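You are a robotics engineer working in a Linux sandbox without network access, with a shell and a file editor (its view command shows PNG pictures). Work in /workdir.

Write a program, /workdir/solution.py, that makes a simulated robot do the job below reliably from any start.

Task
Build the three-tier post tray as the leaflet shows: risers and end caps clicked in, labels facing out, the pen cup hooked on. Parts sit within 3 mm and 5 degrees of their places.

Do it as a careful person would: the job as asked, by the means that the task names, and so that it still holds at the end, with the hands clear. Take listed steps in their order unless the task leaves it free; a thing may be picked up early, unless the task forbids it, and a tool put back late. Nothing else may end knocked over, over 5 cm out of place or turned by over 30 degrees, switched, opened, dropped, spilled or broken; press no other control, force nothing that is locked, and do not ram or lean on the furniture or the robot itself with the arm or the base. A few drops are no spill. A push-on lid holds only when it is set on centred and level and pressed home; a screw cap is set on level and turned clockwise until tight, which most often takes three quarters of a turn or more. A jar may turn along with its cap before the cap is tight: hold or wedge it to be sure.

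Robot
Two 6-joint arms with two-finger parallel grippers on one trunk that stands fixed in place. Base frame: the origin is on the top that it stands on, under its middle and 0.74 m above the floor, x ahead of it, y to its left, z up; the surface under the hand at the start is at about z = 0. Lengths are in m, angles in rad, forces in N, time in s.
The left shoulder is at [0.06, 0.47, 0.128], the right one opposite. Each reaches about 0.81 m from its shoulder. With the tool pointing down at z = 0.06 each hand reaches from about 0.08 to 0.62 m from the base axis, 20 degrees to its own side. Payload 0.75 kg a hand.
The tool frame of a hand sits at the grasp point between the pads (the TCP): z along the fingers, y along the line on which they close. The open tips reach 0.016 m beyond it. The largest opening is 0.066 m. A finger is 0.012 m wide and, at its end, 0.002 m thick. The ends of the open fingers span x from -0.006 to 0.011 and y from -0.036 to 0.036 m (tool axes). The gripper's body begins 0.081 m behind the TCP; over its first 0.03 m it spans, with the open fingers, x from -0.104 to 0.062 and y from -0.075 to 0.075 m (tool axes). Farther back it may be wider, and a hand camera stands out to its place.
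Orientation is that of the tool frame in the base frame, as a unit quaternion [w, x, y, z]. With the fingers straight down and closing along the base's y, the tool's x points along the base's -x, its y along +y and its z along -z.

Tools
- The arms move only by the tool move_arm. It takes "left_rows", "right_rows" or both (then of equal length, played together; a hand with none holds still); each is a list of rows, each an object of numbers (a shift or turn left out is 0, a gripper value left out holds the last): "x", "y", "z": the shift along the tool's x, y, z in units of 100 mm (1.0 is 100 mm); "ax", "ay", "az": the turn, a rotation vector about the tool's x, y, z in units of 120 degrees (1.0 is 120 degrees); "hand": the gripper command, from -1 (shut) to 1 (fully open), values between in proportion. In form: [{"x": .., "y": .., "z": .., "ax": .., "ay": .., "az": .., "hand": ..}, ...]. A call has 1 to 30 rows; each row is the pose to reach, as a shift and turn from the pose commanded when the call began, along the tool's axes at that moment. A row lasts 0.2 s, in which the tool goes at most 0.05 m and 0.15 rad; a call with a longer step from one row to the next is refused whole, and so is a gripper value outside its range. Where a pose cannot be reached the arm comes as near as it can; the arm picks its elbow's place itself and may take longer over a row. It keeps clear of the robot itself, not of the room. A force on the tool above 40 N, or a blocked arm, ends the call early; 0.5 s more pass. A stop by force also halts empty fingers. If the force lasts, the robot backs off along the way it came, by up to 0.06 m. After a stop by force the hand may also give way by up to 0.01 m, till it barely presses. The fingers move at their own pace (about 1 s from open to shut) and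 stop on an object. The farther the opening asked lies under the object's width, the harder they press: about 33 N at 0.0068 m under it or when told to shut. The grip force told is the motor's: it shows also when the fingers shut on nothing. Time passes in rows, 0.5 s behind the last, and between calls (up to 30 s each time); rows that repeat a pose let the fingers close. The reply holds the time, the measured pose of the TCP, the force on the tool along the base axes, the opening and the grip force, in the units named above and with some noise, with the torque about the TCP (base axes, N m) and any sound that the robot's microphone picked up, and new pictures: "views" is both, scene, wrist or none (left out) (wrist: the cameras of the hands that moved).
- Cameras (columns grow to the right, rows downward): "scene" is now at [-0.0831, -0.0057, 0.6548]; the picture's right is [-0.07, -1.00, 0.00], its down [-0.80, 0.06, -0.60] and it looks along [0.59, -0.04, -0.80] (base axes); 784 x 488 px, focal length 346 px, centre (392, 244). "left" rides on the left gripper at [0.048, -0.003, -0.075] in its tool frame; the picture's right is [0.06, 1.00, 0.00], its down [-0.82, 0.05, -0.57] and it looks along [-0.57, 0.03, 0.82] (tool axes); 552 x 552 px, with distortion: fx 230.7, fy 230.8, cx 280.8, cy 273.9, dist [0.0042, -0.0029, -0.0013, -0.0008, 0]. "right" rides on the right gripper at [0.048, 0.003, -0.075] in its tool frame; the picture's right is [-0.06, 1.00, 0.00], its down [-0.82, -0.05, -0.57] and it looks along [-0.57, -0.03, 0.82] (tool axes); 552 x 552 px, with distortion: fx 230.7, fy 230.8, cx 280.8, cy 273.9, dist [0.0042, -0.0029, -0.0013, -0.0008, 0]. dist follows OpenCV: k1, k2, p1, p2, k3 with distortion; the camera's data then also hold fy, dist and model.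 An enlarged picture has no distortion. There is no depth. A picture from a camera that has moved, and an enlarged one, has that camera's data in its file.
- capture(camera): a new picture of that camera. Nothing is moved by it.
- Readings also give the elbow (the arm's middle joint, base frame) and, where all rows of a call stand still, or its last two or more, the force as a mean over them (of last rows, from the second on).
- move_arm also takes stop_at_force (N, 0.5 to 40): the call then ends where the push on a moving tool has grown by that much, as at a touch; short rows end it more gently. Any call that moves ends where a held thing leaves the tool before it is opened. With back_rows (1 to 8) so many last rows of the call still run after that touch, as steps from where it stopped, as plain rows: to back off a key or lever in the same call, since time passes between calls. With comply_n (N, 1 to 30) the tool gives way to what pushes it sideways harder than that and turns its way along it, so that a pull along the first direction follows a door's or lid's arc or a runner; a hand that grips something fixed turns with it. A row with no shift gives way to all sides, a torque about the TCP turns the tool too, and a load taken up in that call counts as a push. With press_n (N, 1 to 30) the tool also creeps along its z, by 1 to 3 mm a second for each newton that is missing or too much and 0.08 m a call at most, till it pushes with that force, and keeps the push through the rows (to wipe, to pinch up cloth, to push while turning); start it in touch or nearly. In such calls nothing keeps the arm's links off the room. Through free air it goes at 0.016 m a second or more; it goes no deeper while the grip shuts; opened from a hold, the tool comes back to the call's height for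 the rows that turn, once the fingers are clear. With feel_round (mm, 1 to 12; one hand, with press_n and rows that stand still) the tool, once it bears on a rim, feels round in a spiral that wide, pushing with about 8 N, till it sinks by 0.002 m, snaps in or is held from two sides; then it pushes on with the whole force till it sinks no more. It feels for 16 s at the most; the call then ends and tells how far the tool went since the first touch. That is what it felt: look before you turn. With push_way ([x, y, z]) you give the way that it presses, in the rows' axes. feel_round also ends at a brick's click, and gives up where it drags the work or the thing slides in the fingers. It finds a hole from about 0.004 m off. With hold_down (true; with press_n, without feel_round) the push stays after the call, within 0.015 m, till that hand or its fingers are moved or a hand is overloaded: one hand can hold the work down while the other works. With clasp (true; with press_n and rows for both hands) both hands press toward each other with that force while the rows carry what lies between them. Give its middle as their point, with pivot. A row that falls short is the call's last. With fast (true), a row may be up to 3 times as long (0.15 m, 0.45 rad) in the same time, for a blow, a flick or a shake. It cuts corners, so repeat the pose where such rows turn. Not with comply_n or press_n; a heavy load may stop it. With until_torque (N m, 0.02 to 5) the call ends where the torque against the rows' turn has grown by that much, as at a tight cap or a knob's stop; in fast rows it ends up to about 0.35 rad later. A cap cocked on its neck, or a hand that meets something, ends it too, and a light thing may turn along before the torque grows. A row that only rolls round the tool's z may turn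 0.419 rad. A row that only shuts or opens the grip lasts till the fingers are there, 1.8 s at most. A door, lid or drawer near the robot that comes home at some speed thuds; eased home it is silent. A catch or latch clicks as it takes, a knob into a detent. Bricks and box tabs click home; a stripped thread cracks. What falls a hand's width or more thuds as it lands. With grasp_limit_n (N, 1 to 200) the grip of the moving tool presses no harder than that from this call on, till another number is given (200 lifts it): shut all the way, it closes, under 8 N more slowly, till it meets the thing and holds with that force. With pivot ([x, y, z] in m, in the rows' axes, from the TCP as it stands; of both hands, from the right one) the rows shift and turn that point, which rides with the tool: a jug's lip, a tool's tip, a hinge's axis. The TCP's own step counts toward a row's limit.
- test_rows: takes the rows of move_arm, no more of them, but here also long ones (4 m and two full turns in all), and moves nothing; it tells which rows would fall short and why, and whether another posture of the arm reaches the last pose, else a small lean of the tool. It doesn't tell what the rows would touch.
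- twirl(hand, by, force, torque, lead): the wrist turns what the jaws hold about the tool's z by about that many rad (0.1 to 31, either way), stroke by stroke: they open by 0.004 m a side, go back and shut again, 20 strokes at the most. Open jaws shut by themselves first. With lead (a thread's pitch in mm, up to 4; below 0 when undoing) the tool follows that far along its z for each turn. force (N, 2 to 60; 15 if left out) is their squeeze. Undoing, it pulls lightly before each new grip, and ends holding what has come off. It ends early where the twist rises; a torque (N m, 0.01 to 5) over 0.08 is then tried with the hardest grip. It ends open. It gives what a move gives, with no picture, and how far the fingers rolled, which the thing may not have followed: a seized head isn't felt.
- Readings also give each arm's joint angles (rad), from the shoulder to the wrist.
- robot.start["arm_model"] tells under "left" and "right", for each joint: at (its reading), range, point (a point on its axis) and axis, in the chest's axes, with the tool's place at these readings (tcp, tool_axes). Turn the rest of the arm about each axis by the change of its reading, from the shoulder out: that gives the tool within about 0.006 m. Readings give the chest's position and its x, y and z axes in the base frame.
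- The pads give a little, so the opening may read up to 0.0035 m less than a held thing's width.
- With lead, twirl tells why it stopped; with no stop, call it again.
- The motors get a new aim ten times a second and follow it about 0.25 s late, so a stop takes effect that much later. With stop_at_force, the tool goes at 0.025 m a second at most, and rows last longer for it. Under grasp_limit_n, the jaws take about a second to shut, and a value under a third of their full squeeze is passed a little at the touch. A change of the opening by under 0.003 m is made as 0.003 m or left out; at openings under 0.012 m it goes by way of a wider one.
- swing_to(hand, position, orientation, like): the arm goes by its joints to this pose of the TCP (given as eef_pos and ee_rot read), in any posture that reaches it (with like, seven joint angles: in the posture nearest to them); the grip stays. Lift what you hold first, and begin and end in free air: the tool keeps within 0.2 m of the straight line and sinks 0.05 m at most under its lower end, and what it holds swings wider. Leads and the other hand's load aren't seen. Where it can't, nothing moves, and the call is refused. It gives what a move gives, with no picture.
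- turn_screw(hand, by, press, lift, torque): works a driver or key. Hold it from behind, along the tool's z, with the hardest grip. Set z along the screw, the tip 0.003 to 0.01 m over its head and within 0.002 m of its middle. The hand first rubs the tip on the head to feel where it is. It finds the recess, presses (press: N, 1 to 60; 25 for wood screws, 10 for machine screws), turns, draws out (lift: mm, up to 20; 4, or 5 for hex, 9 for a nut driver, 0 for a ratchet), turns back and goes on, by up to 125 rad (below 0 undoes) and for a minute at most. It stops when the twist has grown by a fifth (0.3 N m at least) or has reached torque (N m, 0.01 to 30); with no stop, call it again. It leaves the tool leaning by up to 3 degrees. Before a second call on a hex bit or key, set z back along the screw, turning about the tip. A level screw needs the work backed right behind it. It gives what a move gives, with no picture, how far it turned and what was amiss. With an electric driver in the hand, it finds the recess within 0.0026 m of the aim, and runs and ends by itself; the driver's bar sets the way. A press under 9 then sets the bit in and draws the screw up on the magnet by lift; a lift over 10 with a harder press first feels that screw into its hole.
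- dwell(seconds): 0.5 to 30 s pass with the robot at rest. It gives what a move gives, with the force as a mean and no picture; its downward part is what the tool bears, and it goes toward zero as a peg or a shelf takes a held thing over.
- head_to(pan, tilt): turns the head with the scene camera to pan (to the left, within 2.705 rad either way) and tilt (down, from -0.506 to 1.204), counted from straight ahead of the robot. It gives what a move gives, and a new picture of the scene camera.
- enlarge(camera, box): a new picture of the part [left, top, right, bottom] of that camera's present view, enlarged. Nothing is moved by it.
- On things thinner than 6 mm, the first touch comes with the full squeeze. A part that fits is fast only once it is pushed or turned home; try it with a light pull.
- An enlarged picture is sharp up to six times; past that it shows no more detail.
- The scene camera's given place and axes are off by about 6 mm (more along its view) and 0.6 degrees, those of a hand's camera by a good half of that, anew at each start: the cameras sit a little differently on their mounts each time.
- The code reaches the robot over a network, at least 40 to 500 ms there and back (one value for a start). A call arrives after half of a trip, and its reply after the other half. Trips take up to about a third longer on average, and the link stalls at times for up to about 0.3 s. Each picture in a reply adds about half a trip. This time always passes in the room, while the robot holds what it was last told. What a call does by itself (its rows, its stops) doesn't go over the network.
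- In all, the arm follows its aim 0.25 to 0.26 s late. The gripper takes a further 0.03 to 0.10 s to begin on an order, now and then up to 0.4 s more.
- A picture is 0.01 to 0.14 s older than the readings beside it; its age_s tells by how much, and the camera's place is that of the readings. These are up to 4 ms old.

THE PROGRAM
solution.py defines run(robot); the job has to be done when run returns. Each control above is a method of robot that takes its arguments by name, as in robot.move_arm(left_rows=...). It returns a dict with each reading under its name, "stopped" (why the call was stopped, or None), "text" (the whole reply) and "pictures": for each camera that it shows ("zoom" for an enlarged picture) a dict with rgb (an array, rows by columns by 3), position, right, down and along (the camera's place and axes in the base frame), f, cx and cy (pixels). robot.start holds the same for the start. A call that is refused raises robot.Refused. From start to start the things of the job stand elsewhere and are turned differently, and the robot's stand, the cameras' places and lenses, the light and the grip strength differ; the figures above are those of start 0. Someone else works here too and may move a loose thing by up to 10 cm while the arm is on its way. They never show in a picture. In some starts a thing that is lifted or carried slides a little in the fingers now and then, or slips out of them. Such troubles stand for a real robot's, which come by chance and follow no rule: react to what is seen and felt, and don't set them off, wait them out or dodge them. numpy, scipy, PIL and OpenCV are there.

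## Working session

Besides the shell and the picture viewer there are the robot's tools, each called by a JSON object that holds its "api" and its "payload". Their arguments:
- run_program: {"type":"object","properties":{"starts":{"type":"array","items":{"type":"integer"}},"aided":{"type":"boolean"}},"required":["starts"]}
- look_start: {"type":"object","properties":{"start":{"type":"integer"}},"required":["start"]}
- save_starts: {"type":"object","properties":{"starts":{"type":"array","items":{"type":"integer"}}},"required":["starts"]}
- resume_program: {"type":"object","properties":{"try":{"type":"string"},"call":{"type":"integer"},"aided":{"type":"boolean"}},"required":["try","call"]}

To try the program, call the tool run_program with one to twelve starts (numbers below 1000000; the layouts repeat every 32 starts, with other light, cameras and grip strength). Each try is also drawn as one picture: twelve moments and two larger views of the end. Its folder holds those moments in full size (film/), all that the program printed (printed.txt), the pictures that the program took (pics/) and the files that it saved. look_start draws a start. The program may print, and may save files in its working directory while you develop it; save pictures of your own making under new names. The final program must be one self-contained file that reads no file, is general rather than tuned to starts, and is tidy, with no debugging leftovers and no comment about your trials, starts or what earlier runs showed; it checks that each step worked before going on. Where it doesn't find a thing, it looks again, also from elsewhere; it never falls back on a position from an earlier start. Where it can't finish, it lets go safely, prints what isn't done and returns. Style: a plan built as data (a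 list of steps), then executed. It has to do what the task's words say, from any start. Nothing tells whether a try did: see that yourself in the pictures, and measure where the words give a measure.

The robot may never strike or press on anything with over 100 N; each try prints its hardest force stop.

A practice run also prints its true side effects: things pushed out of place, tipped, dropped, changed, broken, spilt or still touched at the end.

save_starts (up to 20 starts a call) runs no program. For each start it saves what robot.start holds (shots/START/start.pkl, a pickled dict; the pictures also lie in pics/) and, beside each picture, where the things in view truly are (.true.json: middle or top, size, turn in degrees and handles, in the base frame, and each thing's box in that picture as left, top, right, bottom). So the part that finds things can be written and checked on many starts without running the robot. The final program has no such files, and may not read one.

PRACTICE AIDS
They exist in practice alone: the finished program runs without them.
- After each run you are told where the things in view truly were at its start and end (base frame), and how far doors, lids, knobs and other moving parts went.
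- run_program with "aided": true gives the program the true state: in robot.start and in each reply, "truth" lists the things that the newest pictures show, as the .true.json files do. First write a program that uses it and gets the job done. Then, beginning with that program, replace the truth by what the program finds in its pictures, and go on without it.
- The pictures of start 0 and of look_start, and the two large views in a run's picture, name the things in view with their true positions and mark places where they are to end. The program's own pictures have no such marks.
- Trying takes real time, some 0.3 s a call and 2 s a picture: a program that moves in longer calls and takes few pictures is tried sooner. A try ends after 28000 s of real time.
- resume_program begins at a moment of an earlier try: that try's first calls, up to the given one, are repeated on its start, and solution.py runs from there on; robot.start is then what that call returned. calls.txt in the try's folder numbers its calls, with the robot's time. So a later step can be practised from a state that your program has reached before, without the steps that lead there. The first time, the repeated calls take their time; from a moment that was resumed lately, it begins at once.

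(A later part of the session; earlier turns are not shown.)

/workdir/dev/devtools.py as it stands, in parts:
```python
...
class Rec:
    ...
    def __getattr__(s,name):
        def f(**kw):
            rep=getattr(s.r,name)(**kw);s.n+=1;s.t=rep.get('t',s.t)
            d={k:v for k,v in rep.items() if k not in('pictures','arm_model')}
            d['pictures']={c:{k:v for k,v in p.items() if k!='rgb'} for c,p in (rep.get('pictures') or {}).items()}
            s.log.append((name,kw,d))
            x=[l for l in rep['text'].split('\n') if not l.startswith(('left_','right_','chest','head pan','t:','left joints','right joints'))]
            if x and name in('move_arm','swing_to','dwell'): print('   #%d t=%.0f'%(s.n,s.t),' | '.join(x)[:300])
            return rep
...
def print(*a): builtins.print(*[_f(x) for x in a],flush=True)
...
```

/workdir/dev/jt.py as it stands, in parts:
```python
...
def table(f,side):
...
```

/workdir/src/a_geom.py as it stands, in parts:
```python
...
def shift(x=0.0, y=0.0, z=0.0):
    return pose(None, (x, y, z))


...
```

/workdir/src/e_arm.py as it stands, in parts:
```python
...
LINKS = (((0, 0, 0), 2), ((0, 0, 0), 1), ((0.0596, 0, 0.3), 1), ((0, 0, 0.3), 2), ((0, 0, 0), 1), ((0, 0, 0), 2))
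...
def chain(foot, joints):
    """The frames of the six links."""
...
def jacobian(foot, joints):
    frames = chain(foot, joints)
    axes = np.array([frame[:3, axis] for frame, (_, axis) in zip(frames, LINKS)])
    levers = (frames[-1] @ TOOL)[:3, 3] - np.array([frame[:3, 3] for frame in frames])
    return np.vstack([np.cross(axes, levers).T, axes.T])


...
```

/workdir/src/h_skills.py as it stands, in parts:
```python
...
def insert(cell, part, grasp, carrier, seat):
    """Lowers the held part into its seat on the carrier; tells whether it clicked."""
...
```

{"api": "run_program", "payload": {"starts": [4,7,13]}}

```text
start 4: the program ran to its end; ended at 249 s after 174 calls; force stops 1, the hardest at 40 N; side effects: none; picture: runs/011_start4/film.png
truly, at the start (base frame, m): black bottom tray middle [0.309, 0.106, 0.018], turned -4.0 degrees; blue middle tray middle [0.416, 0.369, 0.016], turned -92.0 degrees; orange top tray middle [0.504, -0.324, 0.016], turned -78.0 degrees; green label middle [0.334, -0.117, 0.014], turned -153.0 degrees; yellow label middle [0.16, -0.115, 0.014], turned 82.0 degrees; red label middle [0.195, -0.334, 0.014], turned 69.0 degrees; white divider middle [0.258, -0.25, 0.027], turned 0.0 degrees; white divider middle [0.289, -0.25, 0.027], turned 0.0 degrees; grey pen cup middle [0.557, -0.042, 0.035], turned 84.0 degrees; silver riser middle [0.283, 0.473, 0.044], turned -90.0 degrees; silver riser middle [0.283, 0.428, 0.044], turned -90.0 degrees; silver riser middle [0.283, 0.383, 0.044], turned -90.0 degrees; silver riser middle [0.283, 0.338, 0.044], turned -90.0 degrees; silver riser middle [0.283, 0.293, 0.044], turned -90.0 degrees; silver riser middle [0.283, 0.248, 0.044], turned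 -90.0 degrees; silver riser middle [0.235, 0.473, 0.044], turned -90.0 degrees
truly, at the end (base frame, m): black bottom tray middle [0.308, 0.106, 0.018], turned -4.0 degrees; blue middle tray middle [0.4, 0.379, 0.016], turned -98.0 degrees; orange top tray middle [0.504, -0.324, 0.016], turned -78.0 degrees; green label middle [0.334, -0.117, 0.014], turned -153.0 degrees; yellow label middle [0.16, -0.115, 0.014], turned 82.0 degrees; red label middle [0.195, -0.334, 0.014], turned 69.0 degrees; white divider middle [0.258, -0.25, 0.027], turned 0.0 degrees; white divider middle [0.289, -0.25, 0.027], turned 0.0 degrees; grey pen cup middle [0.557, -0.042, 0.035], turned 84.0 degrees; silver riser middle [0.283, 0.473, 0.044], turned -90.0 degrees; silver riser middle [0.283, 0.428, 0.044], turned -90.0 degrees; silver riser middle [0.283, 0.383, 0.044], turned -90.0 degrees; silver riser middle [0.283, 0.338, 0.044], turned -90.0 degrees; silver riser middle [0.283, 0.293, 0.044], turned -90.0 degrees; silver riser middle [0.283, 0.248, 0.044], turned -90.0 degrees; silver riser middle [0.235, 0.473, 0.044], turned -90.0 degrees

   #126 t=180 stops so far: 1, the hardest at 40 N
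   #127 t=181 stops so far: 1, the hardest at 40 N
   #128 t=182 stops so far: 1, the hardest at 40 N
   #129 t=183 stops so far: 1, the hardest at 40 N
   #130 t=185 stops so far: 1, the hardest at 40 N
   #131 t=186 stops so far: 1, the hardest at 40 N
   #132 t=187 stops so far: 1, the hardest at 40 N
   #133 t=188 stops so far: 1, the hardest at 40 N
   #134 t=189 stops so far: 1, the hardest at 40 N
   #135 t=191 stops so far: 1, the hardest at 40 N
   #136 t=192 stops so far: 1, the hardest at 40 N
   #137 t=194 stops so far: 1, the hardest at 40 N
   #138 t=195 stops so far: 1, the hardest at 40 N
   #139 t=197 stops so far: 1, the hardest at 40 N
   #140 t=200 stops so far: 1, the hardest at 40 N
   #141 t=202 stops so far: 1, the hardest at 40 N
   #142 t=204 stops so far: 1, the hardest at 40 N
   #143 t=205 stops so far: 1, the hardest at 40 N
   #144 t=206 stops so far: 1, the hardest at 40 N
   #145 t=207 stops so far: 1, the hardest at 40 N
   #146 t=208 stops so far: 1, the hardest at 40 N
   #147 t=210 stops so far: 1, the hardest at 40 N
   #148 t=211 stops so far: 1, the hardest at 40 N
   #149 t=212 stops so far: 1, the hardest at 40 N
   #150 t=213 stops so far: 1, the hardest at 40 N
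   #151 t=214 stops so far: 1, the hardest at 40 N
   #152 t=215 stops so far: 1, the hardest at 40 N
   #153 t=217 stops so far: 1, the hardest at 40 N
   #154 t=218 stops so far: 1, the hardest at 40 N
   #155 t=220 stops so far: 1, the hardest at 40 N
   #156 t=222 stops so far: 1, the hardest at 40 N
   #157 t=225 stops so far: 1, the hardest at 40 N
   #158 t=227 stops so far: 1, the hardest at 40 N
   #159 t=228 stops so far: 1, the hardest at 40 N
   #160 t=229 stops so far: 1, the hardest at 40 N
   #161 t=230 stops so far: 1, the hardest at 40 N
   #162 t=232 stops so far: 1, the hardest at 40 N
   #163 t=233 stops so far: 1, the hardest at 40 N
   #164 t=234 stops so far: 1, the hardest at 40 N
   #165 t=236 stops so far: 1, the hardest at 40 N
   #166 t=237 stops so far: 1, the hardest at 40 N
   #167 t=238 stops so far: 1, the hardest at 40 N
   #168 t=239 stops so far: 1, the hardest at 40 N
   #169 t=240 stops so far: 1, the hardest at 40 N
   #170 t=242 stops so far: 1, the hardest at 40 N
   #171 t=243 stops so far: 1, the hardest at 40 N
   #172 t=244 stops so far: 1, the hardest at 40 N
   #173 t=246 stops so far: 1, the hardest at 40 N
   #174 t=249 stops so far: 1, the hardest at 40 N

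start 7: the program ran to its end; ended at 230 s after 174 calls; force stops 3, the hardest at 98 N; side effects: none; picture: runs/011_start7/film.png
truly, at the start (base frame, m): black bottom tray middle [0.289, 0.061, 0.018], turned -94.0 degrees; blue middle tray middle [0.4, 0.394, 0.016], turned -87.0 degrees; orange top tray middle [0.526, -0.255, 0.016], turned 20.0 degrees; green label middle [0.236, -0.393, 0.014], turned -14.0 degrees; yellow label middle [0.129, -0.265, 0.014], turned 15.0 degrees; red label middle [0.435, -0.109, 0.014], turned -174.0 degrees; white divider middle [0.258, -0.25, 0.027], turned 0.0 degrees; white divider middle [0.289, -0.25, 0.027], turned 0.0 degrees; grey pen cup middle [0.552, -0.067, 0.035], turned 146.0 degrees; silver riser middle [0.283, 0.473, 0.044], turned -90.0 degrees; silver riser middle [0.283, 0.428, 0.044], turned -90.0 degrees; silver riser middle [0.283, 0.383, 0.044], turned -90.0 degrees; silver riser middle [0.283, 0.338, 0.044], turned -90.0 degrees; silver riser middle [0.283, 0.293, 0.044], turned -90.0 degrees; silver riser middle [0.283, 0.248, 0.044], turned -90.0 degrees; silver riser middle [0.235, 0.473, 0.044], turned -90.0 degrees
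truly, at the end (base frame, m): black bottom tray middle [0.275, 0.049, 0.018], turned -90.0 degrees; blue middle tray middle [0.383, 0.474, 0.016], turned -90.0 degrees; orange top tray middle [0.526, -0.255, 0.016], turned 20.0 degrees; green label middle [0.236, -0.393, 0.014], turned -14.0 degrees; yellow label middle [0.129, -0.265, 0.014], turned 15.0 degrees; red label middle [0.435, -0.109, 0.014], turned -174.0 degrees; white divider middle [0.258, -0.25, 0.027], turned 0.0 degrees; white divider middle [0.289, -0.25, 0.027], turned 0.0 degrees; grey pen cup middle [0.552, -0.067, 0.035], turned 146.0 degrees; silver riser middle [0.283, 0.473, 0.044], turned -90.0 degrees; silver riser middle [0.283, 0.428, 0.044], turned -90.0 degrees; silver riser middle [0.283, 0.383, 0.044], turned -90.0 degrees; silver riser middle [0.283, 0.338, 0.044], turned -90.0 degrees; silver riser middle [0.283, 0.293, 0.044], turned -90.0 degrees; silver riser middle [0.283, 0.248, 0.044], turned -90.0 degrees; silver riser middle [0.235, 0.473, 0.044], turned -90.0 degrees
=170 stops so far: 2, the hardest at 98 N
   #130 t=172 stops so far: 2, the hardest at 98 N
   #131 t=173 stops so far: 3, the hardest at 98 N | stopped in row 4 (right hand): the force on the tool passed its limit at 54 N (the readings are from after the stop); the commanded pose is now the measured one
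   #132 t=174 stops so far: 3, the hardest at 98 N
   #133 t=175 stops so far: 3, the hardest at 98 N
   #134 t=176 stops so far: 3, the hardest at 98 N
   #135 t=177 stops so far: 3, the hardest at 98 N
   #136 t=179 stops so far: 3, the hardest at 98 N
   #137 t=180 stops so far: 3, the hardest at 98 N
   #138 t=181 stops so far: 3, the hardest at 98 N
   #139 t=184 stops so far: 3, the hardest at 98 N
   #140 t=186 stops so far: 3, the hardest at 98 N
   #141 t=188 stops so far: 3, the hardest at 98 N
   #142 t=189 stops so far: 3, the hardest at 98 N
   #143 t=190 stops so far: 3, the hardest at 98 N
   #144 t=191 stops so far: 3, the hardest at 98 N
   #145 t=192 stops so far: 3, the hardest at 98 N
   #146 t=193 stops so far: 3, the hardest at 98 N
   #147 t=195 stops so far: 3, the hardest at 98 N
   #148 t=196 stops so far: 3, the hardest at 98 N
   #149 t=197 stops so far: 3, the hardest at 98 N
   #150 t=198 stops so far: 3, the hardest at 98 N
   #151 t=199 stops so far: 3, the hardest at 98 N
   #152 t=200 stops so far: 3, the hardest at 98 N
   #153 t=201 stops so far: 3, the hardest at 98 N
   #154 t=202 stops so far: 3, the hardest at 98 N
   #155 t=204 stops so far: 3, the hardest at 98 N
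   #156 t=206 stops so far: 3, the hardest at 98 N
   #157 t=208 stops so far: 3, the hardest at 98 N
   #158 t=210 stops so far: 3, the hardest at 98 N
   #159 t=212 stops so far: 3, the hardest at 98 N
   #160 t=213 stops so far: 3, the hardest at 98 N
   #161 t=214 stops so far: 3, the hardest at 98 N
   #162 t=215 stops so far: 3, the hardest at 98 N
   #163 t=216 stops so far: 3, the hardest at 98 N
   #164 t=217 stops so far: 3, the hardest at 98 N
   #165 t=218 stops so far: 3, the hardest at 98 N
   #166 t=219 stops so far: 3, the hardest at 98 N
   #167 t=220 stops so far: 3, the hardest at 98 N
   #168 t=221 stops so far: 3, the hardest at 98 N
   #169 t=222 stops so far: 3, the hardest at 98 N
   #170 t=224 stops so far: 3, the hardest at 98 N
   #171 t=225 stops so far: 3, the hardest at 98 N
   #172 t=226 stops so far: 3, the hardest at 98 N
   #173 t=228 stops so far: 3, the hardest at 98 N
   #174 t=230 stops so far: 3, the hardest at 98 N

start 13: the program ran to its end; ended at 256 s after 174 calls; force stops 4, the hardest at 60 N; side effects: none; picture: runs/011_start13/film.png
truly, at the start (base frame, m): black bottom tray middle [0.235, 0.091, 0.018], turned 86.0 degrees; blue middle tray middle [0.362, 0.397, 0.016], turned -90.0 degrees; orange top tray middle [0.44, -0.268, 0.016], turned 77.0 degrees; green label middle [0.181, -0.381, 0.014], turned 34.0 degrees; yellow label middle [0.089, -0.297, 0.014], turned 155.0 degrees; red label middle [0.081, -0.188, 0.014], turned 75.0 degrees; white divider middle [0.208, -0.2, 0.027], turned 0.0 degrees; white divider middle [0.239, -0.2, 0.027], turned 0.0 degrees; grey pen cup middle [0.478, -0.054, 0.035], turned 112.0 degrees; silver riser middle [0.233, 0.523, 0.044], turned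 -90.0 degrees; silver riser middle [0.233, 0.478, 0.044], turned -90.0 degrees; silver riser middle [0.233, 0.433, 0.044], turned -90.0 degrees; silver riser middle [0.233, 0.388, 0.044], turned -90.0 degrees; silver riser middle [0.233, 0.343, 0.044], turned -90.0 degrees; silver riser middle [0.233, 0.298, 0.044], turned -90.0 degrees; silver riser middle [0.185, 0.523, 0.044], turned -90.0 degrees
truly, at the end (base frame, m): black bottom tray middle [0.235, 0.091, 0.018], turned 86.0 degrees; blue middle tray middle [0.362, 0.397, 0.016], turned -90.0 degrees; orange top tray middle [0.44, -0.268, 0.016], turned 77.0 degrees; green label middle [0.181, -0.381, 0.014], turned 34.0 degrees; yellow label middle [0.089, -0.297, 0.014], turned 155.0 degrees; red label middle [0.081, -0.188, 0.014], turned 75.0 degrees; white divider middle [0.208, -0.2, 0.027], turned 0.0 degrees; white divider middle [0.239, -0.2, 0.027], turned 0.0 degrees; grey pen cup middle [0.475, -0.064, 0.035], turned 106.0 degrees; silver riser middle [0.233, 0.523, 0.044], turned -90.0 degrees; silver riser middle [0.233, 0.478, 0.044], turned -90.0 degrees; silver riser middle [0.233, 0.433, 0.044], turned -90.0 degrees; silver riser middle [0.233, 0.388, 0.044], turned -90.0 degrees; silver riser middle [0.233, 0.343, 0.044], turned -90.0 degrees; silver riser middle [0.233, 0.298, 0.044], turned -90.0 degrees; silver riser middle [0.185, 0.523, 0.044], turned -90.0 degrees
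=189 stops so far: 3, the hardest at 60 N
   #130 t=190 stops so far: 4, the hardest at 60 N | stopped in row 4 (right hand): the force on the tool passed its limit at 41 N (the readings are from after the stop); the commanded pose is now the measured one
   #131 t=192 stops so far: 4, the hardest at 60 N
   #132 t=193 stops so far: 4, the hardest at 60 N
   #133 t=194 stops so far: 4, the hardest at 60 N
   #134 t=195 stops so far: 4, the hardest at 60 N
   #135 t=196 stops so far: 4, the hardest at 60 N
   #136 t=198 stops so far: 4, the hardest at 60 N
   #137 t=199 stops so far: 4, the hardest at 60 N
   #138 t=200 stops so far: 4, the hardest at 60 N
   #139 t=203 stops so far: 4, the hardest at 60 N
   #140 t=205 stops so far: 4, the hardest at 60 N
   #141 t=208 stops so far: 4, the hardest at 60 N
   #142 t=209 stops so far: 4, the hardest at 60 N
   #143 t=210 stops so far: 4, the hardest at 60 N
   #144 t=212 stops so far: 4, the hardest at 60 N
   #145 t=213 stops so far: 4, the hardest at 60 N
   #146 t=214 stops so far: 4, the hardest at 60 N
   #147 t=216 stops so far: 4, the hardest at 60 N
   #148 t=217 stops so far: 4, the hardest at 60 N
   #149 t=218 stops so far: 4, the hardest at 60 N
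   #150 t=219 stops so far: 4, the hardest at 60 N
   #151 t=220 stops so far: 4, the hardest at 60 N
   #152 t=222 stops so far: 4, the hardest at 60 N
   #153 t=223 stops so far: 4, the hardest at 60 N
   #154 t=224 stops so far: 4, the hardest at 60 N
   #155 t=226 stops so far: 4, the hardest at 60 N
   #156 t=228 stops so far: 4, the hardest at 60 N
   #157 t=231 stops so far: 4, the hardest at 60 N
   #158 t=233 stops so far: 4, the hardest at 60 N
   #159 t=234 stops so far: 4, the hardest at 60 N
   #160 t=236 stops so far: 4, the hardest at 60 N
   #161 t=237 stops so far: 4, the hardest at 60 N
   #162 t=238 stops so far: 4, the hardest at 60 N
   #163 t=239 stops so far: 4, the hardest at 60 N
   #164 t=241 stops so far: 4, the hardest at 60 N
   #165 t=242 stops so far: 4, the hardest at 60 N
   #166 t=243 stops so far: 4, the hardest at 60 N
   #167 t=244 stops so far: 4, the hardest at 60 N
   #168 t=246 stops so far: 4, the hardest at 60 N
   #169 t=247 stops so far: 4, the hardest at 60 N
   #170 t=248 stops so far: 4, the hardest at 60 N
   #171 t=249 stops so far: 4, the hardest at 60 N
   #172 t=250 stops so far: 4, the hardest at 60 N
   #173 t=253 stops so far: 4, the hardest at 60 N
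   #174 t=256 stops so far: 4, the hardest at 60 N
```

```bash
cd /workdir; sed -i "s/'right joints'))\]/'right joints','stops so far'))]/" dev/devtools.py; grep -h "stopped" runs/011_*/printed.txt | cut -c1-170; python3 - <<'EOF'
import pickle,numpy as np
np.set_printoptions(precision=1,suppress=True,linewidth=200)
for s in (4,):
    D=pickle.load(open(f'runs/011_start{s}/fric.pkl','rb'))
    for k,step,rows,A,qL,qR,fL,fR in D:
        if k in(0,2,4,5):print(k,'%4d'%step,rows,' '.join('%6.1f'%x for x in (A-qL)*1e3),' |',' '.join('%6.1f'%x for x in (A-qR)*1e3),fL,fR)
EOF
```

```text
   #107 t=158 stops so far: 1, the hardest at 44 N | stopped in row 5 (right hand): the force on the tool passed its limit at 44 N (the readings are from after the stop);
   #124 t=183 stops so far: 2, the hardest at 56 N | stopped in row 2 (right hand): the force on the tool passed its limit at 56 N (the readings are from after the stop);
   #125 t=184 stops so far: 3, the hardest at 60 N | stopped in row 3 (left hand): the force on the tool passed its limit at 60 N (the readings are from after the stop); 
   #130 t=190 stops so far: 4, the hardest at 60 N | stopped in row 4 (right hand): the force on the tool passed its limit at 41 N (the readings are from after the stop);
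   #107 t=153 stops so far: 1, the hardest at 40 N | stopped in row 5 (left hand): the force on the tool passed its limit at 40 N (the readings are from after the stop); 
   #107 t=143 stops so far: 1, the hardest at 42 N | stopped in row 5 (left hand): the force on the tool passed its limit at 42 N (the readings are from after the stop); 
   #125 t=167 stops so far: 2, the hardest at 98 N | stopped in row 3 (right hand): the force on the tool passed its limit at 98 N (the readings are from after the stop);
   #131 t=173 stops so far: 3, the hardest at 98 N | stopped in row 4 (right hand): the force on the tool passed its limit at 54 N (the readings are from after the stop);
0   70 3   10.9    2.6  -16.2    2.2   -5.5   11.4  |    5.4   -2.3  -17.7    4.1    2.2    5.0 [-3.3 -1.5 -2.1] [-5.  -1.3 -2.8]
0    5 1    4.6   -3.9  -14.1    0.4   -5.6    5.5  |    6.9   -6.0  -14.0    3.1   -0.8    7.0 [-4.3 -0.6 -2.9] [-4.1 -0.9 -2.9]
0    5 1    6.4   -1.5  -14.4    4.6   -2.3    5.5  |    6.5   -0.8  -18.1    3.0    2.5    7.1 [-4.4 -1.3 -1.9] [-3.4 -1.1 -1.6]
0    5 1    7.2   -6.4  -14.6    2.7   -0.7    6.7  |    6.3   -3.2  -17.7    1.1    1.1    7.4 [-4.7 -1.  -2.5] [-5.1 -2.3 -2.1]
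0   10 1    5.3   -3.7  -19.5    5.7    4.0    4.4  |    4.6   -2.9  -17.8    4.6    3.9    5.7 [-4.1 -0.9 -2.7] [-3.8 -1.2 -2.3]
0   10 3    4.4   -5.4  -16.1    1.6    2.2    5.4  |    5.0   -5.2  -16.7    5.3    1.8    6.0 [-4.5 -0.5 -2.7] [-4.5 -1.2 -3.2]
0  -70 3   -3.1  -15.4   -2.3   -4.6   -0.4   -6.9  |   -0.2  -11.1   -7.8   -5.3    0.8   -3.2 [4.8 1.1 1.9] [5.5 1.6 1.1]
0   -5 1   -5.5  -14.2   -2.7   -3.3    1.8   -0.7  |   -2.9  -16.3   -2.6   -1.5   -4.8    1.5 [4.4 0.8 1.4] [ 4.2  0.5 -0.1]
0   -5 1   -6.5  -16.3   -1.0   -0.7   -2.8   -2.3  |   -7.1  -13.7   -3.1    0.4   -3.4   -3.0 [4.5 1.2 1.7] [4.5 1.1 1.2]
0   -5 1   -8.7  -15.1   -2.1    1.0    0.0   -5.3  |   -4.7  -19.1    1.8   -4.2   -8.1   -0.9 [4.9 1.3 1.5] [2.7 1.3 0. ]
0  -10 1   -6.4  -15.8   -1.8   -2.1   -2.3   -5.6  |   -3.9  -17.0   -0.3   -2.4   -5.7   -0.5 [4.5 0.5 2.6] [5.2 1.  1.8]
0  -10 3   -4.5  -17.8    0.6   -6.7   -3.9   -2.6  |   -4.6  -14.4   -5.6    0.1    3.7   -2.2 [4.3 1.6 1. ] [4.5 0.6 3. ]
0   70 1   -1.4   -1.9  -20.5    3.9    4.7   -3.2  |    4.3   -2.2  -19.0    5.0    2.2    4.7 [-5.5 -1.1 -2.8] [-3.9 -1.5 -3.7]
0  -70 1  -10.6  -11.1   -6.3   -1.6   -0.2  -11.6  |   -7.2  -11.4   -4.4   -0.2    0.0   -7.1 [4.8 1.  1.9] [4.6 1.7 2.2]
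0   70 8    3.5   -0.5  -21.9    3.4    3.8    1.8  |    7.4   -1.4  -16.4    3.8    0.0    8.4 [-4.3 -0.7 -2.6] [-3.9 -1.5 -2.5]
0  -70 8   -9.0  -16.5    0.7   -1.7   -5.4  -10.2  |   -5.2  -15.7   -0.3   -2.5   -2.3   -5.5 [5.4 0.6 1.8] [4.3 0.8 1.5]
2   70 3    8.9  -10.6   -5.1   -1.5   -8.0    6.9  |    4.7   -4.6  -16.7    3.7    1.0    3.6 [-5.3  0.8 -1.9] [-5.5 -0.3 -2.1]
2    5 1    6.2   -7.6   -7.7    3.1   -6.8    3.2  |    7.1   -3.1  -21.0    2.4    4.3    6.6 [-6.8 -0.2 -1.9] [-5.8 -1.  -2.3]
2    5 1    6.3   -7.3  -12.7   -0.1   -1.7    5.0  |    6.5   -3.5  -21.1    0.3    4.9    4.6 [-6.4  0.6 -1.6] [-5.9 -0.1 -1.6]
2    5 1    2.8   -7.7  -14.2    5.4    2.7    1.1  |    5.6   -4.2  -19.2    4.8    5.1    2.8 [-6.6 -0.4 -1.9] [-5.6  0.3 -0.5]
2   10 1    5.0   -6.6  -14.7    6.4   -1.5    4.0  |    4.8   -8.1  -13.0    6.4   -0.2    2.0 [-6.5 -1.3 -2.8] [-6.6 -0.4 -2.4]
2   10 3    8.0   -5.1  -17.2   -0.3    1.2    7.4  |    7.2   -6.1  -14.7    5.5    5.0    3.8 [-6.4 -0.6 -2. ] [-6.5 -0.4 -2.1]
2  -70 3   -6.8  -29.9    0.5    0.3   -0.4  -12.0  |   -6.6  -28.7    1.0   -0.0   -4.6   -7.2 [7.  0.  1.8] [6.8 0.2 1.2]
2   -5 1   -5.4  -31.8    5.3   -3.4   -5.8   -8.2  |   -7.3  -30.6    3.1   -1.4   -2.9   -8.3 [ 7.3 -0.1  0.1] [7.6 0.2 0.5]
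2   -5 1   -4.3  -26.5   -0.6   -5.6   -3.4   -9.5  |   -5.4  -29.5    2.2   -1.7   -2.4   -6.4 [7.5 0.9 1. ] [ 6.5 -0.5  1.6]
2   -5 1   -0.5  -25.9   -1.2   -3.3   -3.5    2.9  |   -4.7  -32.0    6.2   -3.0   -7.4   -4.4 [ 4.4 -0.3  0. ] [ 6.1  0.  -0.6]
2  -10 1   -7.4  -29.6    3.6   -1.4   -7.0   -5.9  |   -8.8  -29.9    1.6   -0.1   -6.9   -9.6 [ 7.2 -0.1  1.4] [6.8 0.  0.5]
2  -10 3   -3.4  -27.2    0.1   -6.1   -2.7   -2.9  |   -4.3  -27.1    0.6   -3.1   -5.1   -5.2 [ 6.4 -1.   0.9] [ 6.6 -0.2  1.2]
2   70 1    1.4   -7.0  -12.1    4.2   -2.7    2.2  |   -0.4   -6.4  -24.5    6.7    8.4    1.3 [-6.  -0.2 -1.5] [-5.   0.5 -1.8]
2  -70 1    1.4  -19.7   -0.7   -2.1   -7.9   -0.1  |   -3.0  -36.2   -2.5   -2.0    7.4   -3.4 [ 7.2 -0.7  1.9] [7.1 0.  1.1]
2   70 8    4.9   -5.1  -21.4    2.2    2.1    5.5  |    3.6  -10.3   -8.3    2.0   -5.9    4.5 [-5.7  0.5 -1.9] [-3.3 -0.1 -0.8]
2  -70 8   -5.1  -27.3    0.8   -1.1   -4.5   -8.5  |   -7.5  -29.8    2.7    1.8   -7.4   -8.7 [ 6.4 -0.5  0.9] [ 7.  -0.7  1. ]
4   70 3    0.5   -9.8  -22.5    3.9    7.9    3.8  |    2.6  -13.4  -12.1    2.2    0.8    4.9 [-7.6 -1.7 -0.9] [-10.6  -1.2  -2.4]
4    5 1    6.0   -8.6  -22.7    3.5    5.4    9.2  |    5.0   -9.5  -16.1    3.6    0.4    4.9 [-10.5  -1.8  -2.5] [-11.2  -3.4  -2.5]
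4    5 1    5.2  -10.0  -18.6    2.9    2.3    7.3  |    3.4  -11.5  -14.4    5.0    0.1    2.8 [-11.   -2.9  -2.7] [-7.5 -0.8 -0.6]
4    5 1    6.3  -10.3  -15.3    3.1   -0.3    5.4  |    3.5   -8.5  -18.0    5.9    0.0    2.7 [-9.8 -2.4 -2.8] [-10.7  -2.9  -3.2]
4   10 1    3.2  -10.3  -15.3    5.8   -0.9    2.6  |    4.8   -4.9  -22.2    2.2    5.1    1.9 [-10.7  -2.1  -2.1] [-10.7  -3.2  -2.9]
4   10 3    3.7   -5.2  -20.2    5.9    4.0    1.8  |    4.2   -7.5  -17.3    5.5    1.6    2.0 [-6.2 -2.6 -0.6] [-11.1  -1.9  -2. ]
4  -70 3   -3.1  -34.9    0.9   -2.4   -4.8   -4.6  |   -6.2  -31.4   -6.6   -2.0    0.2  -10.2 [10.5  2.   1.4] [11.7  2.4  1.3]
4   -5 1   -4.7  -34.0    1.8   -5.4   -6.5   -6.5  |   -5.0  -34.6   -3.2   -1.6   -1.3   -7.0 [11.9  1.3  1. ] [12.5  2.3  2.2]
4   -5 1   -6.1  -38.3    7.5    1.9  -10.2   -5.9  |   -5.4  -38.3    1.4   -4.8   -4.1   -6.3 [11.5  0.7  2.3] [9.4 1.6 1.3]
4   -5 1   -5.2  -36.0    1.8   -0.7   -6.1   -4.1  |   -3.8  -41.3    6.1   -6.3   -9.4   -6.4 [12.8  1.4  2.9] [9.8 1.5 0.8]
4  -10 1   -5.4  -29.9   -7.9    0.1   -2.9   -4.0  |   -3.7  -41.1    9.1   -4.6  -10.8   -4.1 [3.9 0.9 0. ] [12.1  0.9  2.2]
4  -10 3   -6.7  -32.9   -6.5   -0.1   -0.8   -4.4  |   -6.9  -39.0    2.2   -3.1   -5.5   -5.0 [11.2  1.   2.3] [11.7  2.   2.3]
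4   70 1   -1.5  -16.6   -3.3    3.4   -5.6    5.3  |   -0.7  -15.7   -1.1    4.1   -5.7    1.7 [-10.2  -1.6  -2.7] [-10.3  -2.6  -3.1]
4  -70 1   -6.6  -44.0   11.6   -3.6  -10.0  -10.2  |   -9.3  -45.7   18.2   -2.5  -15.0   -8.6 [12.6  1.5  2. ] [11.7  2.2  2.4]
4   70 8    3.2  -17.6   -1.6    3.4   -7.7    5.5  |    4.6  -14.6   -6.7    4.2   -2.9    1.6 [-10.5  -2.   -3.4] [-10.1  -2.9  -2.4]
4  -70 8   -2.8  -36.8    0.3   -5.1   -1.6   -8.5  |   -6.5  -42.1   11.3   -2.4  -10.5   -5.4 [10.7  1.1  2.7] [10.   2.5  1.8]
5   70 3   11.1   -6.9  -11.6    5.1   -2.4    3.9  |    6.5  -12.7   -8.2    1.5  -10.5    6.7 [-8.1 -1.5 -0.9] [-8.7 -0.8 -2.7]
5    5 1    8.9  -10.8   -8.1    3.4   -5.9   -1.8  |    6.6   -8.5  -13.7    4.4   -4.7    6.8 [-7.2 -0.5 -0.7] [-6.4 -0.7 -0.5]
5    5 1    5.1  -10.8  -10.9    3.3   -6.2    3.3  |    4.8  -13.9  -10.1    6.9   -7.0    4.5 [-7.7 -1.8 -1.3] [-7.8 -0.9 -3.5]
5    5 1    6.2  -14.3   -5.5    4.9  -12.0    3.6  |    1.9  -10.4  -14.8    7.9   -1.6    3.0 [-9.5 -0.9 -2. ] [-8.1 -0.2 -2.1]
5   10 1    2.2   -9.8  -15.4    6.1   -3.4    1.1  |    4.4   -5.1  -19.4    6.1    1.3    4.0 [-7.9 -1.4 -0.9] [-9.  -0.9 -3.3]
5   10 3    3.4  -10.2  -12.1    4.1   -4.0    0.7  |    5.4  -10.9  -13.7    5.5   -2.1    1.6 [-10.   -1.1  -3.1] [-3.8 -1.7  0. ]
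5  -70 3  -13.1  -38.3    4.2   -5.2   -7.7   -8.5  |   -6.3  -35.4    0.2    1.9   -8.2  -10.5 [8.6 1.7 0.7] [10.4  1.1  0.5]
5   -5 1  -14.3  -39.7    4.8   -0.2   -9.1  -11.7  |   -6.2  -39.9    3.7   -0.0  -12.2  -10.2 [9.1 0.9 0.9] [ 4.5  0.7 -2.3]
5   -5 1   -5.1  -39.2    5.0    1.1  -11.1   -3.0  |   -6.3  -37.3    1.6   -1.0   -6.8   -9.9 [10.1  0.7  0.8] [10.   1.1  1.3]
5   -5 1   -7.3  -43.3    8.7   -0.6  -13.9   -4.0  |   -5.3  -38.7    4.1   -2.7  -10.3   -8.4 [ 7.6  0.4 -0.8] [9.9 0.8 0.9]
5  -10 1  -10.3  -39.2    4.8    3.1  -10.0   -8.9  |   -6.5  -34.8   -0.6   -2.5   -7.1   -6.3 [10.6 -0.8  0.9] [8.9 0.4 0.6]
5  -10 3   -5.3  -36.2    0.1   -4.8   -5.0   -4.7  |   -5.7  -41.6    7.1   -1.8  -16.8   -1.7 [10.   1.9  0.3] [ 5.1  0.3 -0.9]
5   70 1   -0.2   -6.6  -12.8    1.8  -11.4    2.2  |    8.3  -12.7  -13.5    2.4   -5.8   15.5 [-8.6 -0.8 -1.6] [-9.1 -0.9 -2.2]
5  -70 1    1.1  -34.2    6.8   -3.2  -18.5   -6.8  |    0.3  -38.7    0.8   -5.3   -9.2   -3.4 [10.8  0.1  1.5] [10.2 -0.1  0.9]
5   70 8    5.8   -9.6  -13.6    0.6   -2.4    9.2  |    6.2  -10.3  -14.0    4.5   -5.8    9.1 [-4.8  0.   0.4] [-9.8 -0.2 -1.8]
5  -70 8   -4.2  -37.4    2.3   -3.3   -6.5   -3.1  |   -5.9  -39.9    9.2   -3.7  -14.9   -2.3 [10.3 -0.3  0.7] [9.9 1.1 2. ]
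```

View /workdir/runs/011_start7/film.png

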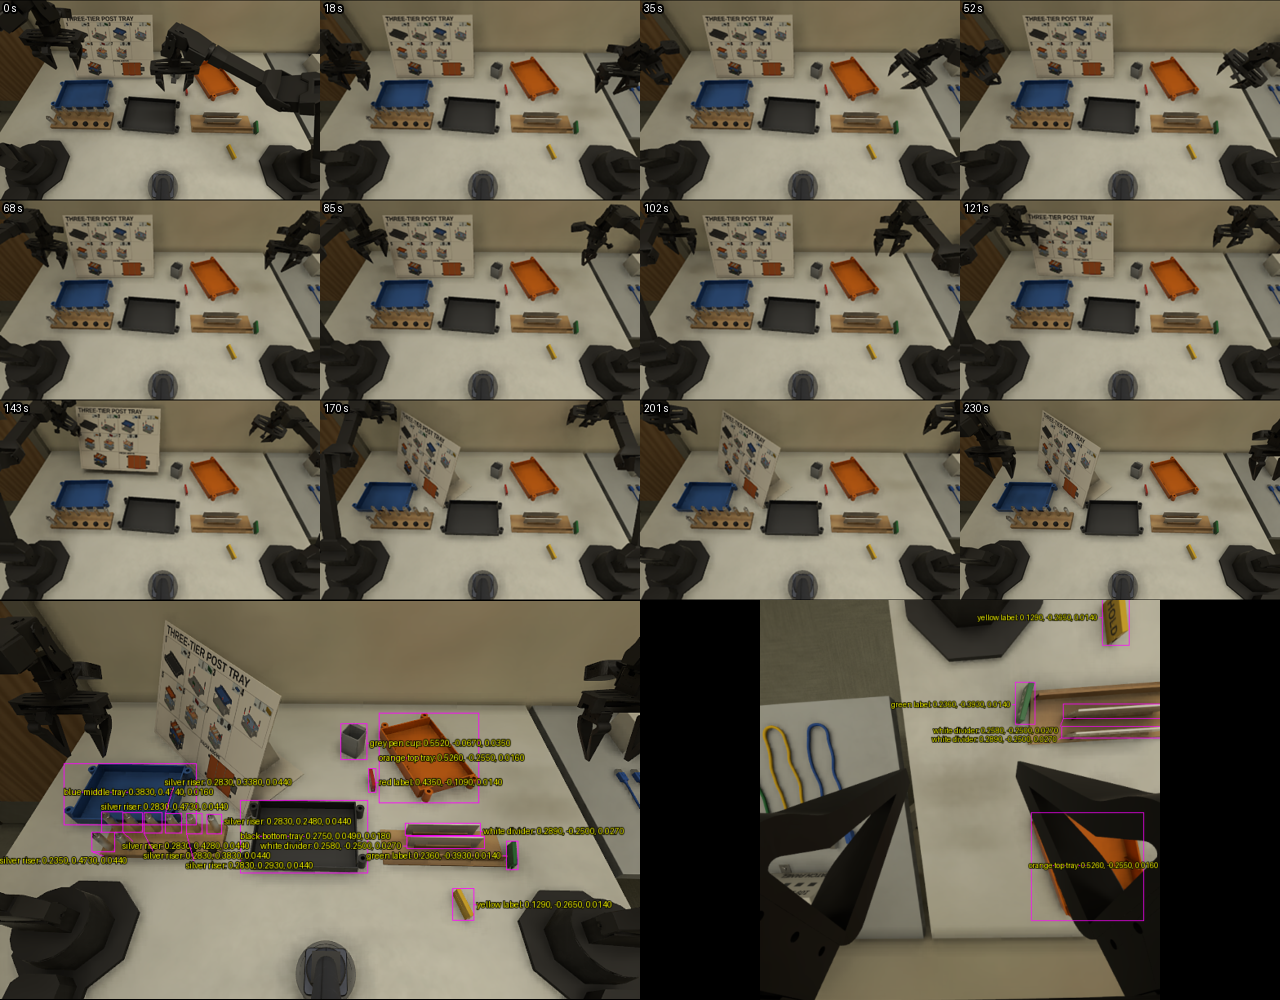

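```bash
cd /workdir; cat > dev/fr.py <<'EOF'
import sys,glob;sys.path.insert(0,'dev')
from jt import *
np.set_printoptions(precision=2,suppress=True,linewidth=200)
rows=[]
for s in (4,7,13):
    D=pickle.load(open(f'runs/011_start{s}/fric.pkl','rb'))
    for k,step,n,A,qL,qR,fL,fR in D:
        if k<6:
            for side,q in enumerate((qL,qR)): rows.append((s,side,k,step,n,A,q))
def G(q):
    F=chain(np.eye(4),q);pts=[(F[1]@shift(.02,0,.2))[:3,3],(F[3]@shift(0,0,-.12))[:3,3],(F[5]@shift(0,0,.07))[:3,3]]
    m=[.8,.9,1.0];first=[1,2,5];out=np.zeros(6)
    for j,(f,(_,ax)) in enumerate(zip(F,LINKS)):
        for p,mm,l in zip(pts,m,first):
            if l>=j: out[j]+=np.cross(p-f[:3,3],[0,0,-9.81*mm])@f[:3,ax]
    return out
S=np.array([1,1,-1,1,1,1])
for k in range(6):
    for s in (4,7,13):
      for side in (0,1):
        up=np.array([r[5]-r[6] for r in rows if r[:3]==(s,side,k) and r[3]>0]).mean(0)*1e3
        dn=np.array([r[5]-r[6] for r in rows if r[:3]==(s,side,k) and r[3]<0]).mean(0)*1e3
        q=[r[6] for r in rows if r[:3]==(s,side,k)][0]
        print(k,s,side,'mid',(up+dn)/2,'half',(up-dn)/2*S,'G',G(q) if s==4 and side==0 else '')
res={}
for k in range(6):
    for s in (4,7,13):
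      for side in (0,1):
        for sg in (1,-1):
            rr=[r for r in rows if r[:3]==(s,side,k) and r[3]*sg>0]
            m=np.mean([r[5]-r[6] for r in rr],0)
            for r in rr: res.setdefault((abs(r[3]),r[4]),[]).append(jacobian(np.eye(4),r[6])@(r[5]-r[6]-m)*np.repeat([1e3,1e3],3))
for k,v in res.items(): print(k,len(v),np.std(v,0))
v=np.vstack([res[(5,1)],res[(10,1)]]);print(np.corrcoef(v.T))
EOF
python3 dev/fr.py
```

```text
0 4 0 mid [-0.84 -8.92 -9.5   0.3  -0.8  -0.48] half [5.95 6.33 7.65 2.76 0.86 5.16] G [ 0.    3.64  4.4  -0.05 -0.06  0.  ]
0 4 1 mid [ 0.66 -8.92 -9.99  0.89 -0.43  1.91] half [5.14 5.92 7.2  2.85 2.03 4.5 ] G 
0 7 0 mid [  0.04 -11.09  -8.99   0.31   0.93   0.13] half [3.05 7.05 7.79 3.11 2.15 4.01] G 
0 7 1 mid [ 1.33 -9.59 -9.36  1.01  0.09  2.16] half [2.52 7.28 8.34 3.6  2.47 4.8 ] G 
0 13 0 mid [-0.24 -9.55 -9.31  0.44 -0.74  0.47] half [5.36 6.69 6.91 2.43 1.94 4.22] G 
0 13 1 mid [ 0.79 -8.96 -9.87  0.22 -0.85  1.17] half [5.83 6.19 9.41 2.76 2.33 3.42] G 
1 4 0 mid [ 0.65 -9.28 -9.49 -1.36 -3.94 -0.4 ] half [3.07 8.41 9.78 3.46 2.63 1.24] G [ 0.    3.78  4.61 -0.04  0.21 -0.  ]
1 4 1 mid [  1.04 -10.02  -7.96  -1.28  -4.88   2.84] half [2.   6.42 7.99 4.1  2.83 0.08] G 
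1 7 0 mid [  0.63 -11.23  -8.25  -0.8   -3.9   -0.49] half [4.08 7.33 7.5  2.58 1.33 5.39] G 
1 7 1 mid [  1.15 -10.18 -10.33  -1.87  -1.88   2.15] half [2.27 5.79 7.95 3.85 2.46 2.04] G 
1 13 0 mid [ 0.7  -9.36 -9.64 -2.07 -3.67  0.69] half [5.1  7.84 8.28 4.12 3.01 3.46] G 
1 13 1 mid [  0.49  -8.83 -11.28  -0.13  -2.39   1.56] half [4.51 7.1  9.7  4.15 2.35 1.63] G 
2 4 0 mid [  0.74 -17.18  -6.09  -0.2   -3.12  -0.55] half [ 4.7  10.06  7.05  2.62  1.28  4.97] G [ 0.    6.8   4.41 -0.05 -0.06  0.  ]
2 4 1 mid [ -0.53 -18.13  -7.72   1.39  -0.43  -1.51] half [ 5.41 12.33  9.59  2.58  3.24  5.16] G 
2 7 0 mid [  0.92 -18.4   -7.01  -0.98  -1.98   1.4 ] half [ 3.31 10.22  6.89  2.23  1.24  5.93] G 
2 7 1 mid [ -0.31 -18.25  -7.13   0.74  -0.57   0.85] half [ 2.89 10.49  9.27  3.03  3.78  5.04] G 
2 13 0 mid [ -0.02 -15.8   -8.96   0.52  -0.82  -1.44] half [ 4.46 10.81  7.57  4.09  2.8   4.13] G 
2 13 1 mid [  0.19 -16.76  -8.61   0.94  -1.74   0.33] half [ 5.17 11.   10.79  3.62  3.18  4.18] G 
3 4 0 mid [ -0.69 -20.45  -7.5    0.69  -1.23  -1.39] half [ 4.65 14.62 11.43  1.75  3.65  5.16] G [ 0.    8.13  4.45 -0.05 -0.06 -0.  ]
3 4 1 mid [ -0.57 -21.4   -7.38   1.97  -0.79  -1.29] half [ 6.63 12.37  8.24  2.97  1.33  5.28] G 
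3 7 0 mid [  0.13 -21.01  -7.85   0.33  -0.22  -0.45] half [ 2.94 14.45 11.19  2.33  4.24  5.  ] G 
3 7 1 mid [  0.08 -21.5   -6.3    1.53  -1.88   1.87] half [ 3.35 12.17  7.21  2.92  1.15  6.82] G 
3 13 0 mid [  0.05 -19.51  -9.27   0.23  -0.06  -1.59] half [ 5.62 14.   10.28  2.89  5.26  4.63] G 
3 13 1 mid [ -0.35 -19.04 -10.27   2.82  -0.54   0.57] half [ 5.7  12.95 11.27  2.26  3.87  4.65] G 
4 4 0 mid [ -0.89 -23.44  -6.88   1.02  -2.37  -0.45] half [ 4.19 12.41  8.08  2.95  3.    5.57] G [ 0.    9.55  4.46 -0.04 -0.06  0.  ]
4 4 1 mid [ -1.21 -24.94  -4.33   0.34  -3.57  -1.9 ] half [ 4.64 14.24  9.17  3.76  3.49  4.73] G 
4 7 0 mid [ -0.39 -23.62  -7.08   0.45  -2.85  -1.3 ] half [ 2.8  15.23 10.02  3.27  3.82  4.62] G 
4 7 1 mid [  0.22 -27.04  -3.12  -0.05  -4.73   0.2 ] half [ 3.62 14.49 10.33  1.77  4.27  6.05] G 
4 13 0 mid [ -1.18 -21.91  -9.31  -1.03  -1.41   0.04] half [ 6.06 13.31  6.36  3.59  1.76  4.26] G 
4 13 1 mid [  0.26 -22.96  -7.32  -0.66  -2.01   0.3 ] half [ 5.02 13.76  9.56  2.53  2.83  5.07] G 
5 4 0 mid [ -1.01 -24.16  -3.32   1.01  -8.1   -1.78] half [ 6.32 14.27  7.9   2.64  2.12  4.56] G [ 0.    9.16  4.73 -0.04  0.21 -0.  ]
5 4 1 mid [  0.14 -24.42  -5.09   1.51  -7.61  -0.11] half [ 5.38 13.85  8.34  3.4   3.08  6.49] G 
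5 7 0 mid [ -1.15 -24.97  -4.19  -1.08  -7.58  -0.  ] half [ 3.99 13.94  8.77  3.54  2.07  4.55] G 
5 7 1 mid [ -0.63 -24.93  -4.34   2.52  -6.76  -0.72] half [ 3.18 13.31  7.72  2.2   2.01  6.41] G 
5 13 0 mid [ -2.88 -22.54  -7.69  -0.3   -5.12  -1.34] half [ 8.06 13.16  7.4   4.22  1.99  4.07] G 
5 13 1 mid [ -0.03 -23.53  -6.47   1.24  -6.24  -0.77] half [ 5.3  12.67  8.96  1.81  1.89  4.66] G 
(70, 3) 72 [0.49 0.98 0.62 2.01 1.84 2.39]
(5, 1) 216 [0.36 0.63 0.42 2.13 2.21 2.  ]
(10, 1) 72 [0.38 0.52 0.44 2.26 2.19 1.84]
(10, 3) 72 [0.37 0.56 0.52 1.94 2.53 2.23]
(70, 1) 72 [0.82 1.49 0.9  1.7  1.92 3.41]
(70, 8) 72 [0.47 0.64 0.54 1.67 1.98 2.35]
[[ 1.    0.03  0.04  0.04 -0.06 -0.01]
 [ 0.03  1.   -0.01  0.06 -0.01  0.12]
 [ 0.04 -0.01  1.    0.08 -0.34 -0.13]
 [ 0.04  0.06  0.08  1.    0.08 -0.25]
 [-0.06 -0.01 -0.34  0.08  1.   -0.01]
 [-0.01  0.12 -0.13 -0.25 -0.01  1.  ]]
```

```bash
cd /workdir; cat > dev/fr2.py <<'EOF'
import sys,glob;sys.path.insert(0,'dev')
from jt import *
np.set_printoptions(precision=2,suppress=True,linewidth=200)
def G(q):
    F=chain(np.eye(4),q);pts=[(F[1]@shift(.02,0,.2))[:3,3],(F[3]@shift(0,0,-.12))[:3,3],(F[5]@shift(0,0,.1))[:3,3]]
    m=[.8,.9,1.0];first=[1,2,5];out=np.zeros(6)
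    for j,(f,(_,ax)) in enumerate(zip(F,LINKS)):
        for p,mm,l in zip(pts,m,first):
            if l>=j: out[j]+=np.cross(p-f[:3,3],[0,0,-9.81*mm])@f[:3,ax]
    return out
R=[]
for f in sorted(glob.glob('runs/*/log.pkl')):
  for side in('left','right'):
    try:o=table(f,side)
    except Exception as e: print(f,side,e);continue
    for a,b in zip(o,o[1:]):
        if '011' in f and b[0]>100: break
        if '011' in f and b[0]%3: continue
        if b[6].get('stopped'): break
        if abs(b[3][2])>4.5: continue
        A=np.vstack([a[1][-1:],b[1]]);d=np.diff(A,axis=0)
        for j in range(6):
            dd=d[:,j][np.abs(d[:,j])>1e-4]
            if len(dd) and abs(b[2][j]-a[2][j])>.02 and (np.sign(dd[-3:])==np.sign(b[2][j]-a[2][j])).all():
                R.append((j,G(b[2])[j],np.sign(dd[-1]),(b[1][-1]-b[2])[j]*1e3))
R=np.array(R)
for j in range(6):
    r=R[R[:,0]==j];X=np.column_stack([r[:,1],r[:,2],r[:,2]*abs(r[:,1]),np.ones(len(r))])
    for cols in([0,1,2,3],[0,1,2]):
        Xc=X[:,cols];w=np.ones(len(r))
        for _ in range(8):
            c=np.linalg.lstsq(Xc*w[:,None],r[:,3]*w,rcond=1e-4)[0];e=r[:,3]-Xc@c;w=1/np.sqrt(1+(e/4)**2)
        print(j,len(r),c,'mad',np.median(abs(e))*1.5,'G range',r[:,1].min(),r[:,1].max())
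EOF
python3 dev/fr2.py
```

```text
runs/004_start4/log.pkl left too many values to unpack (expected 3)
runs/004_start4/log.pkl right too many values to unpack (expected 3)
runs/005_start36/log.pkl left too many values to unpack (expected 3)
runs/005_start36/log.pkl right too many values to unpack (expected 3)
runs/005_start4/log.pkl left too many values to unpack (expected 3)
runs/005_start4/log.pkl right too many values to unpack (expected 3)
runs/006_start4/log.pkl left too many values to unpack (expected 3)
runs/006_start4/log.pkl right too many values to unpack (expected 3)
runs/008_start4/log.pkl left too many values to unpack (expected 3)
runs/008_start4/log.pkl right too many values to unpack (expected 3)
0 92 [ 0.    4.32  0.   -0.08] mad 2.431876579363063 G range 0.0 0.0
0 92 [0.   4.33 0.  ] mad 2.4962546156721768 G range 0.0 0.0
1 122 [-2.37  4.21  1.02 -1.14] mad 3.551665905215973 G range 1.0391725962926592 10.938346997444844
1 122 [-2.55  4.45  0.97] mad 3.4977385891059365 G range 1.0391725962926592 10.938346997444844
2 128 [  1.3    4.44   0.95 -13.93] mad 4.172017590179426 G range 3.6624411283812375 4.908789548198971
2 128 [-1.81 -4.33  2.89] mad 4.254298960125373 G range 3.6624411283812375 4.908789548198971
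3 81 [-21.73   2.47  -6.2   -0.08] mad 2.0437144580155095 G range -0.30019977812040616 0.3038698289448158
3 81 [-21.64   2.49  -6.36] mad 2.026153882842926 G range -0.30019977812040616 0.3038698289448158
4 134 [-13.38   1.96  -2.34  -1.47] mad 4.177495451529145 G range -0.3243573623711464 0.5083760655965938
4 134 [-15.84   1.87  -2.26] mad 3.6406413730460194 G range -0.3243573623711464 0.5083760655965938
5 93 [-0.    5.82 -0.   -0.43] mad 4.180578016385734 G range -7.190420279903303e-17 6.957171899861284e-17
5 93 [-0.    5.81  0.  ] mad 3.7636220827163167 G range -7.190420279903303e-17 6.957171899861284e-17
```

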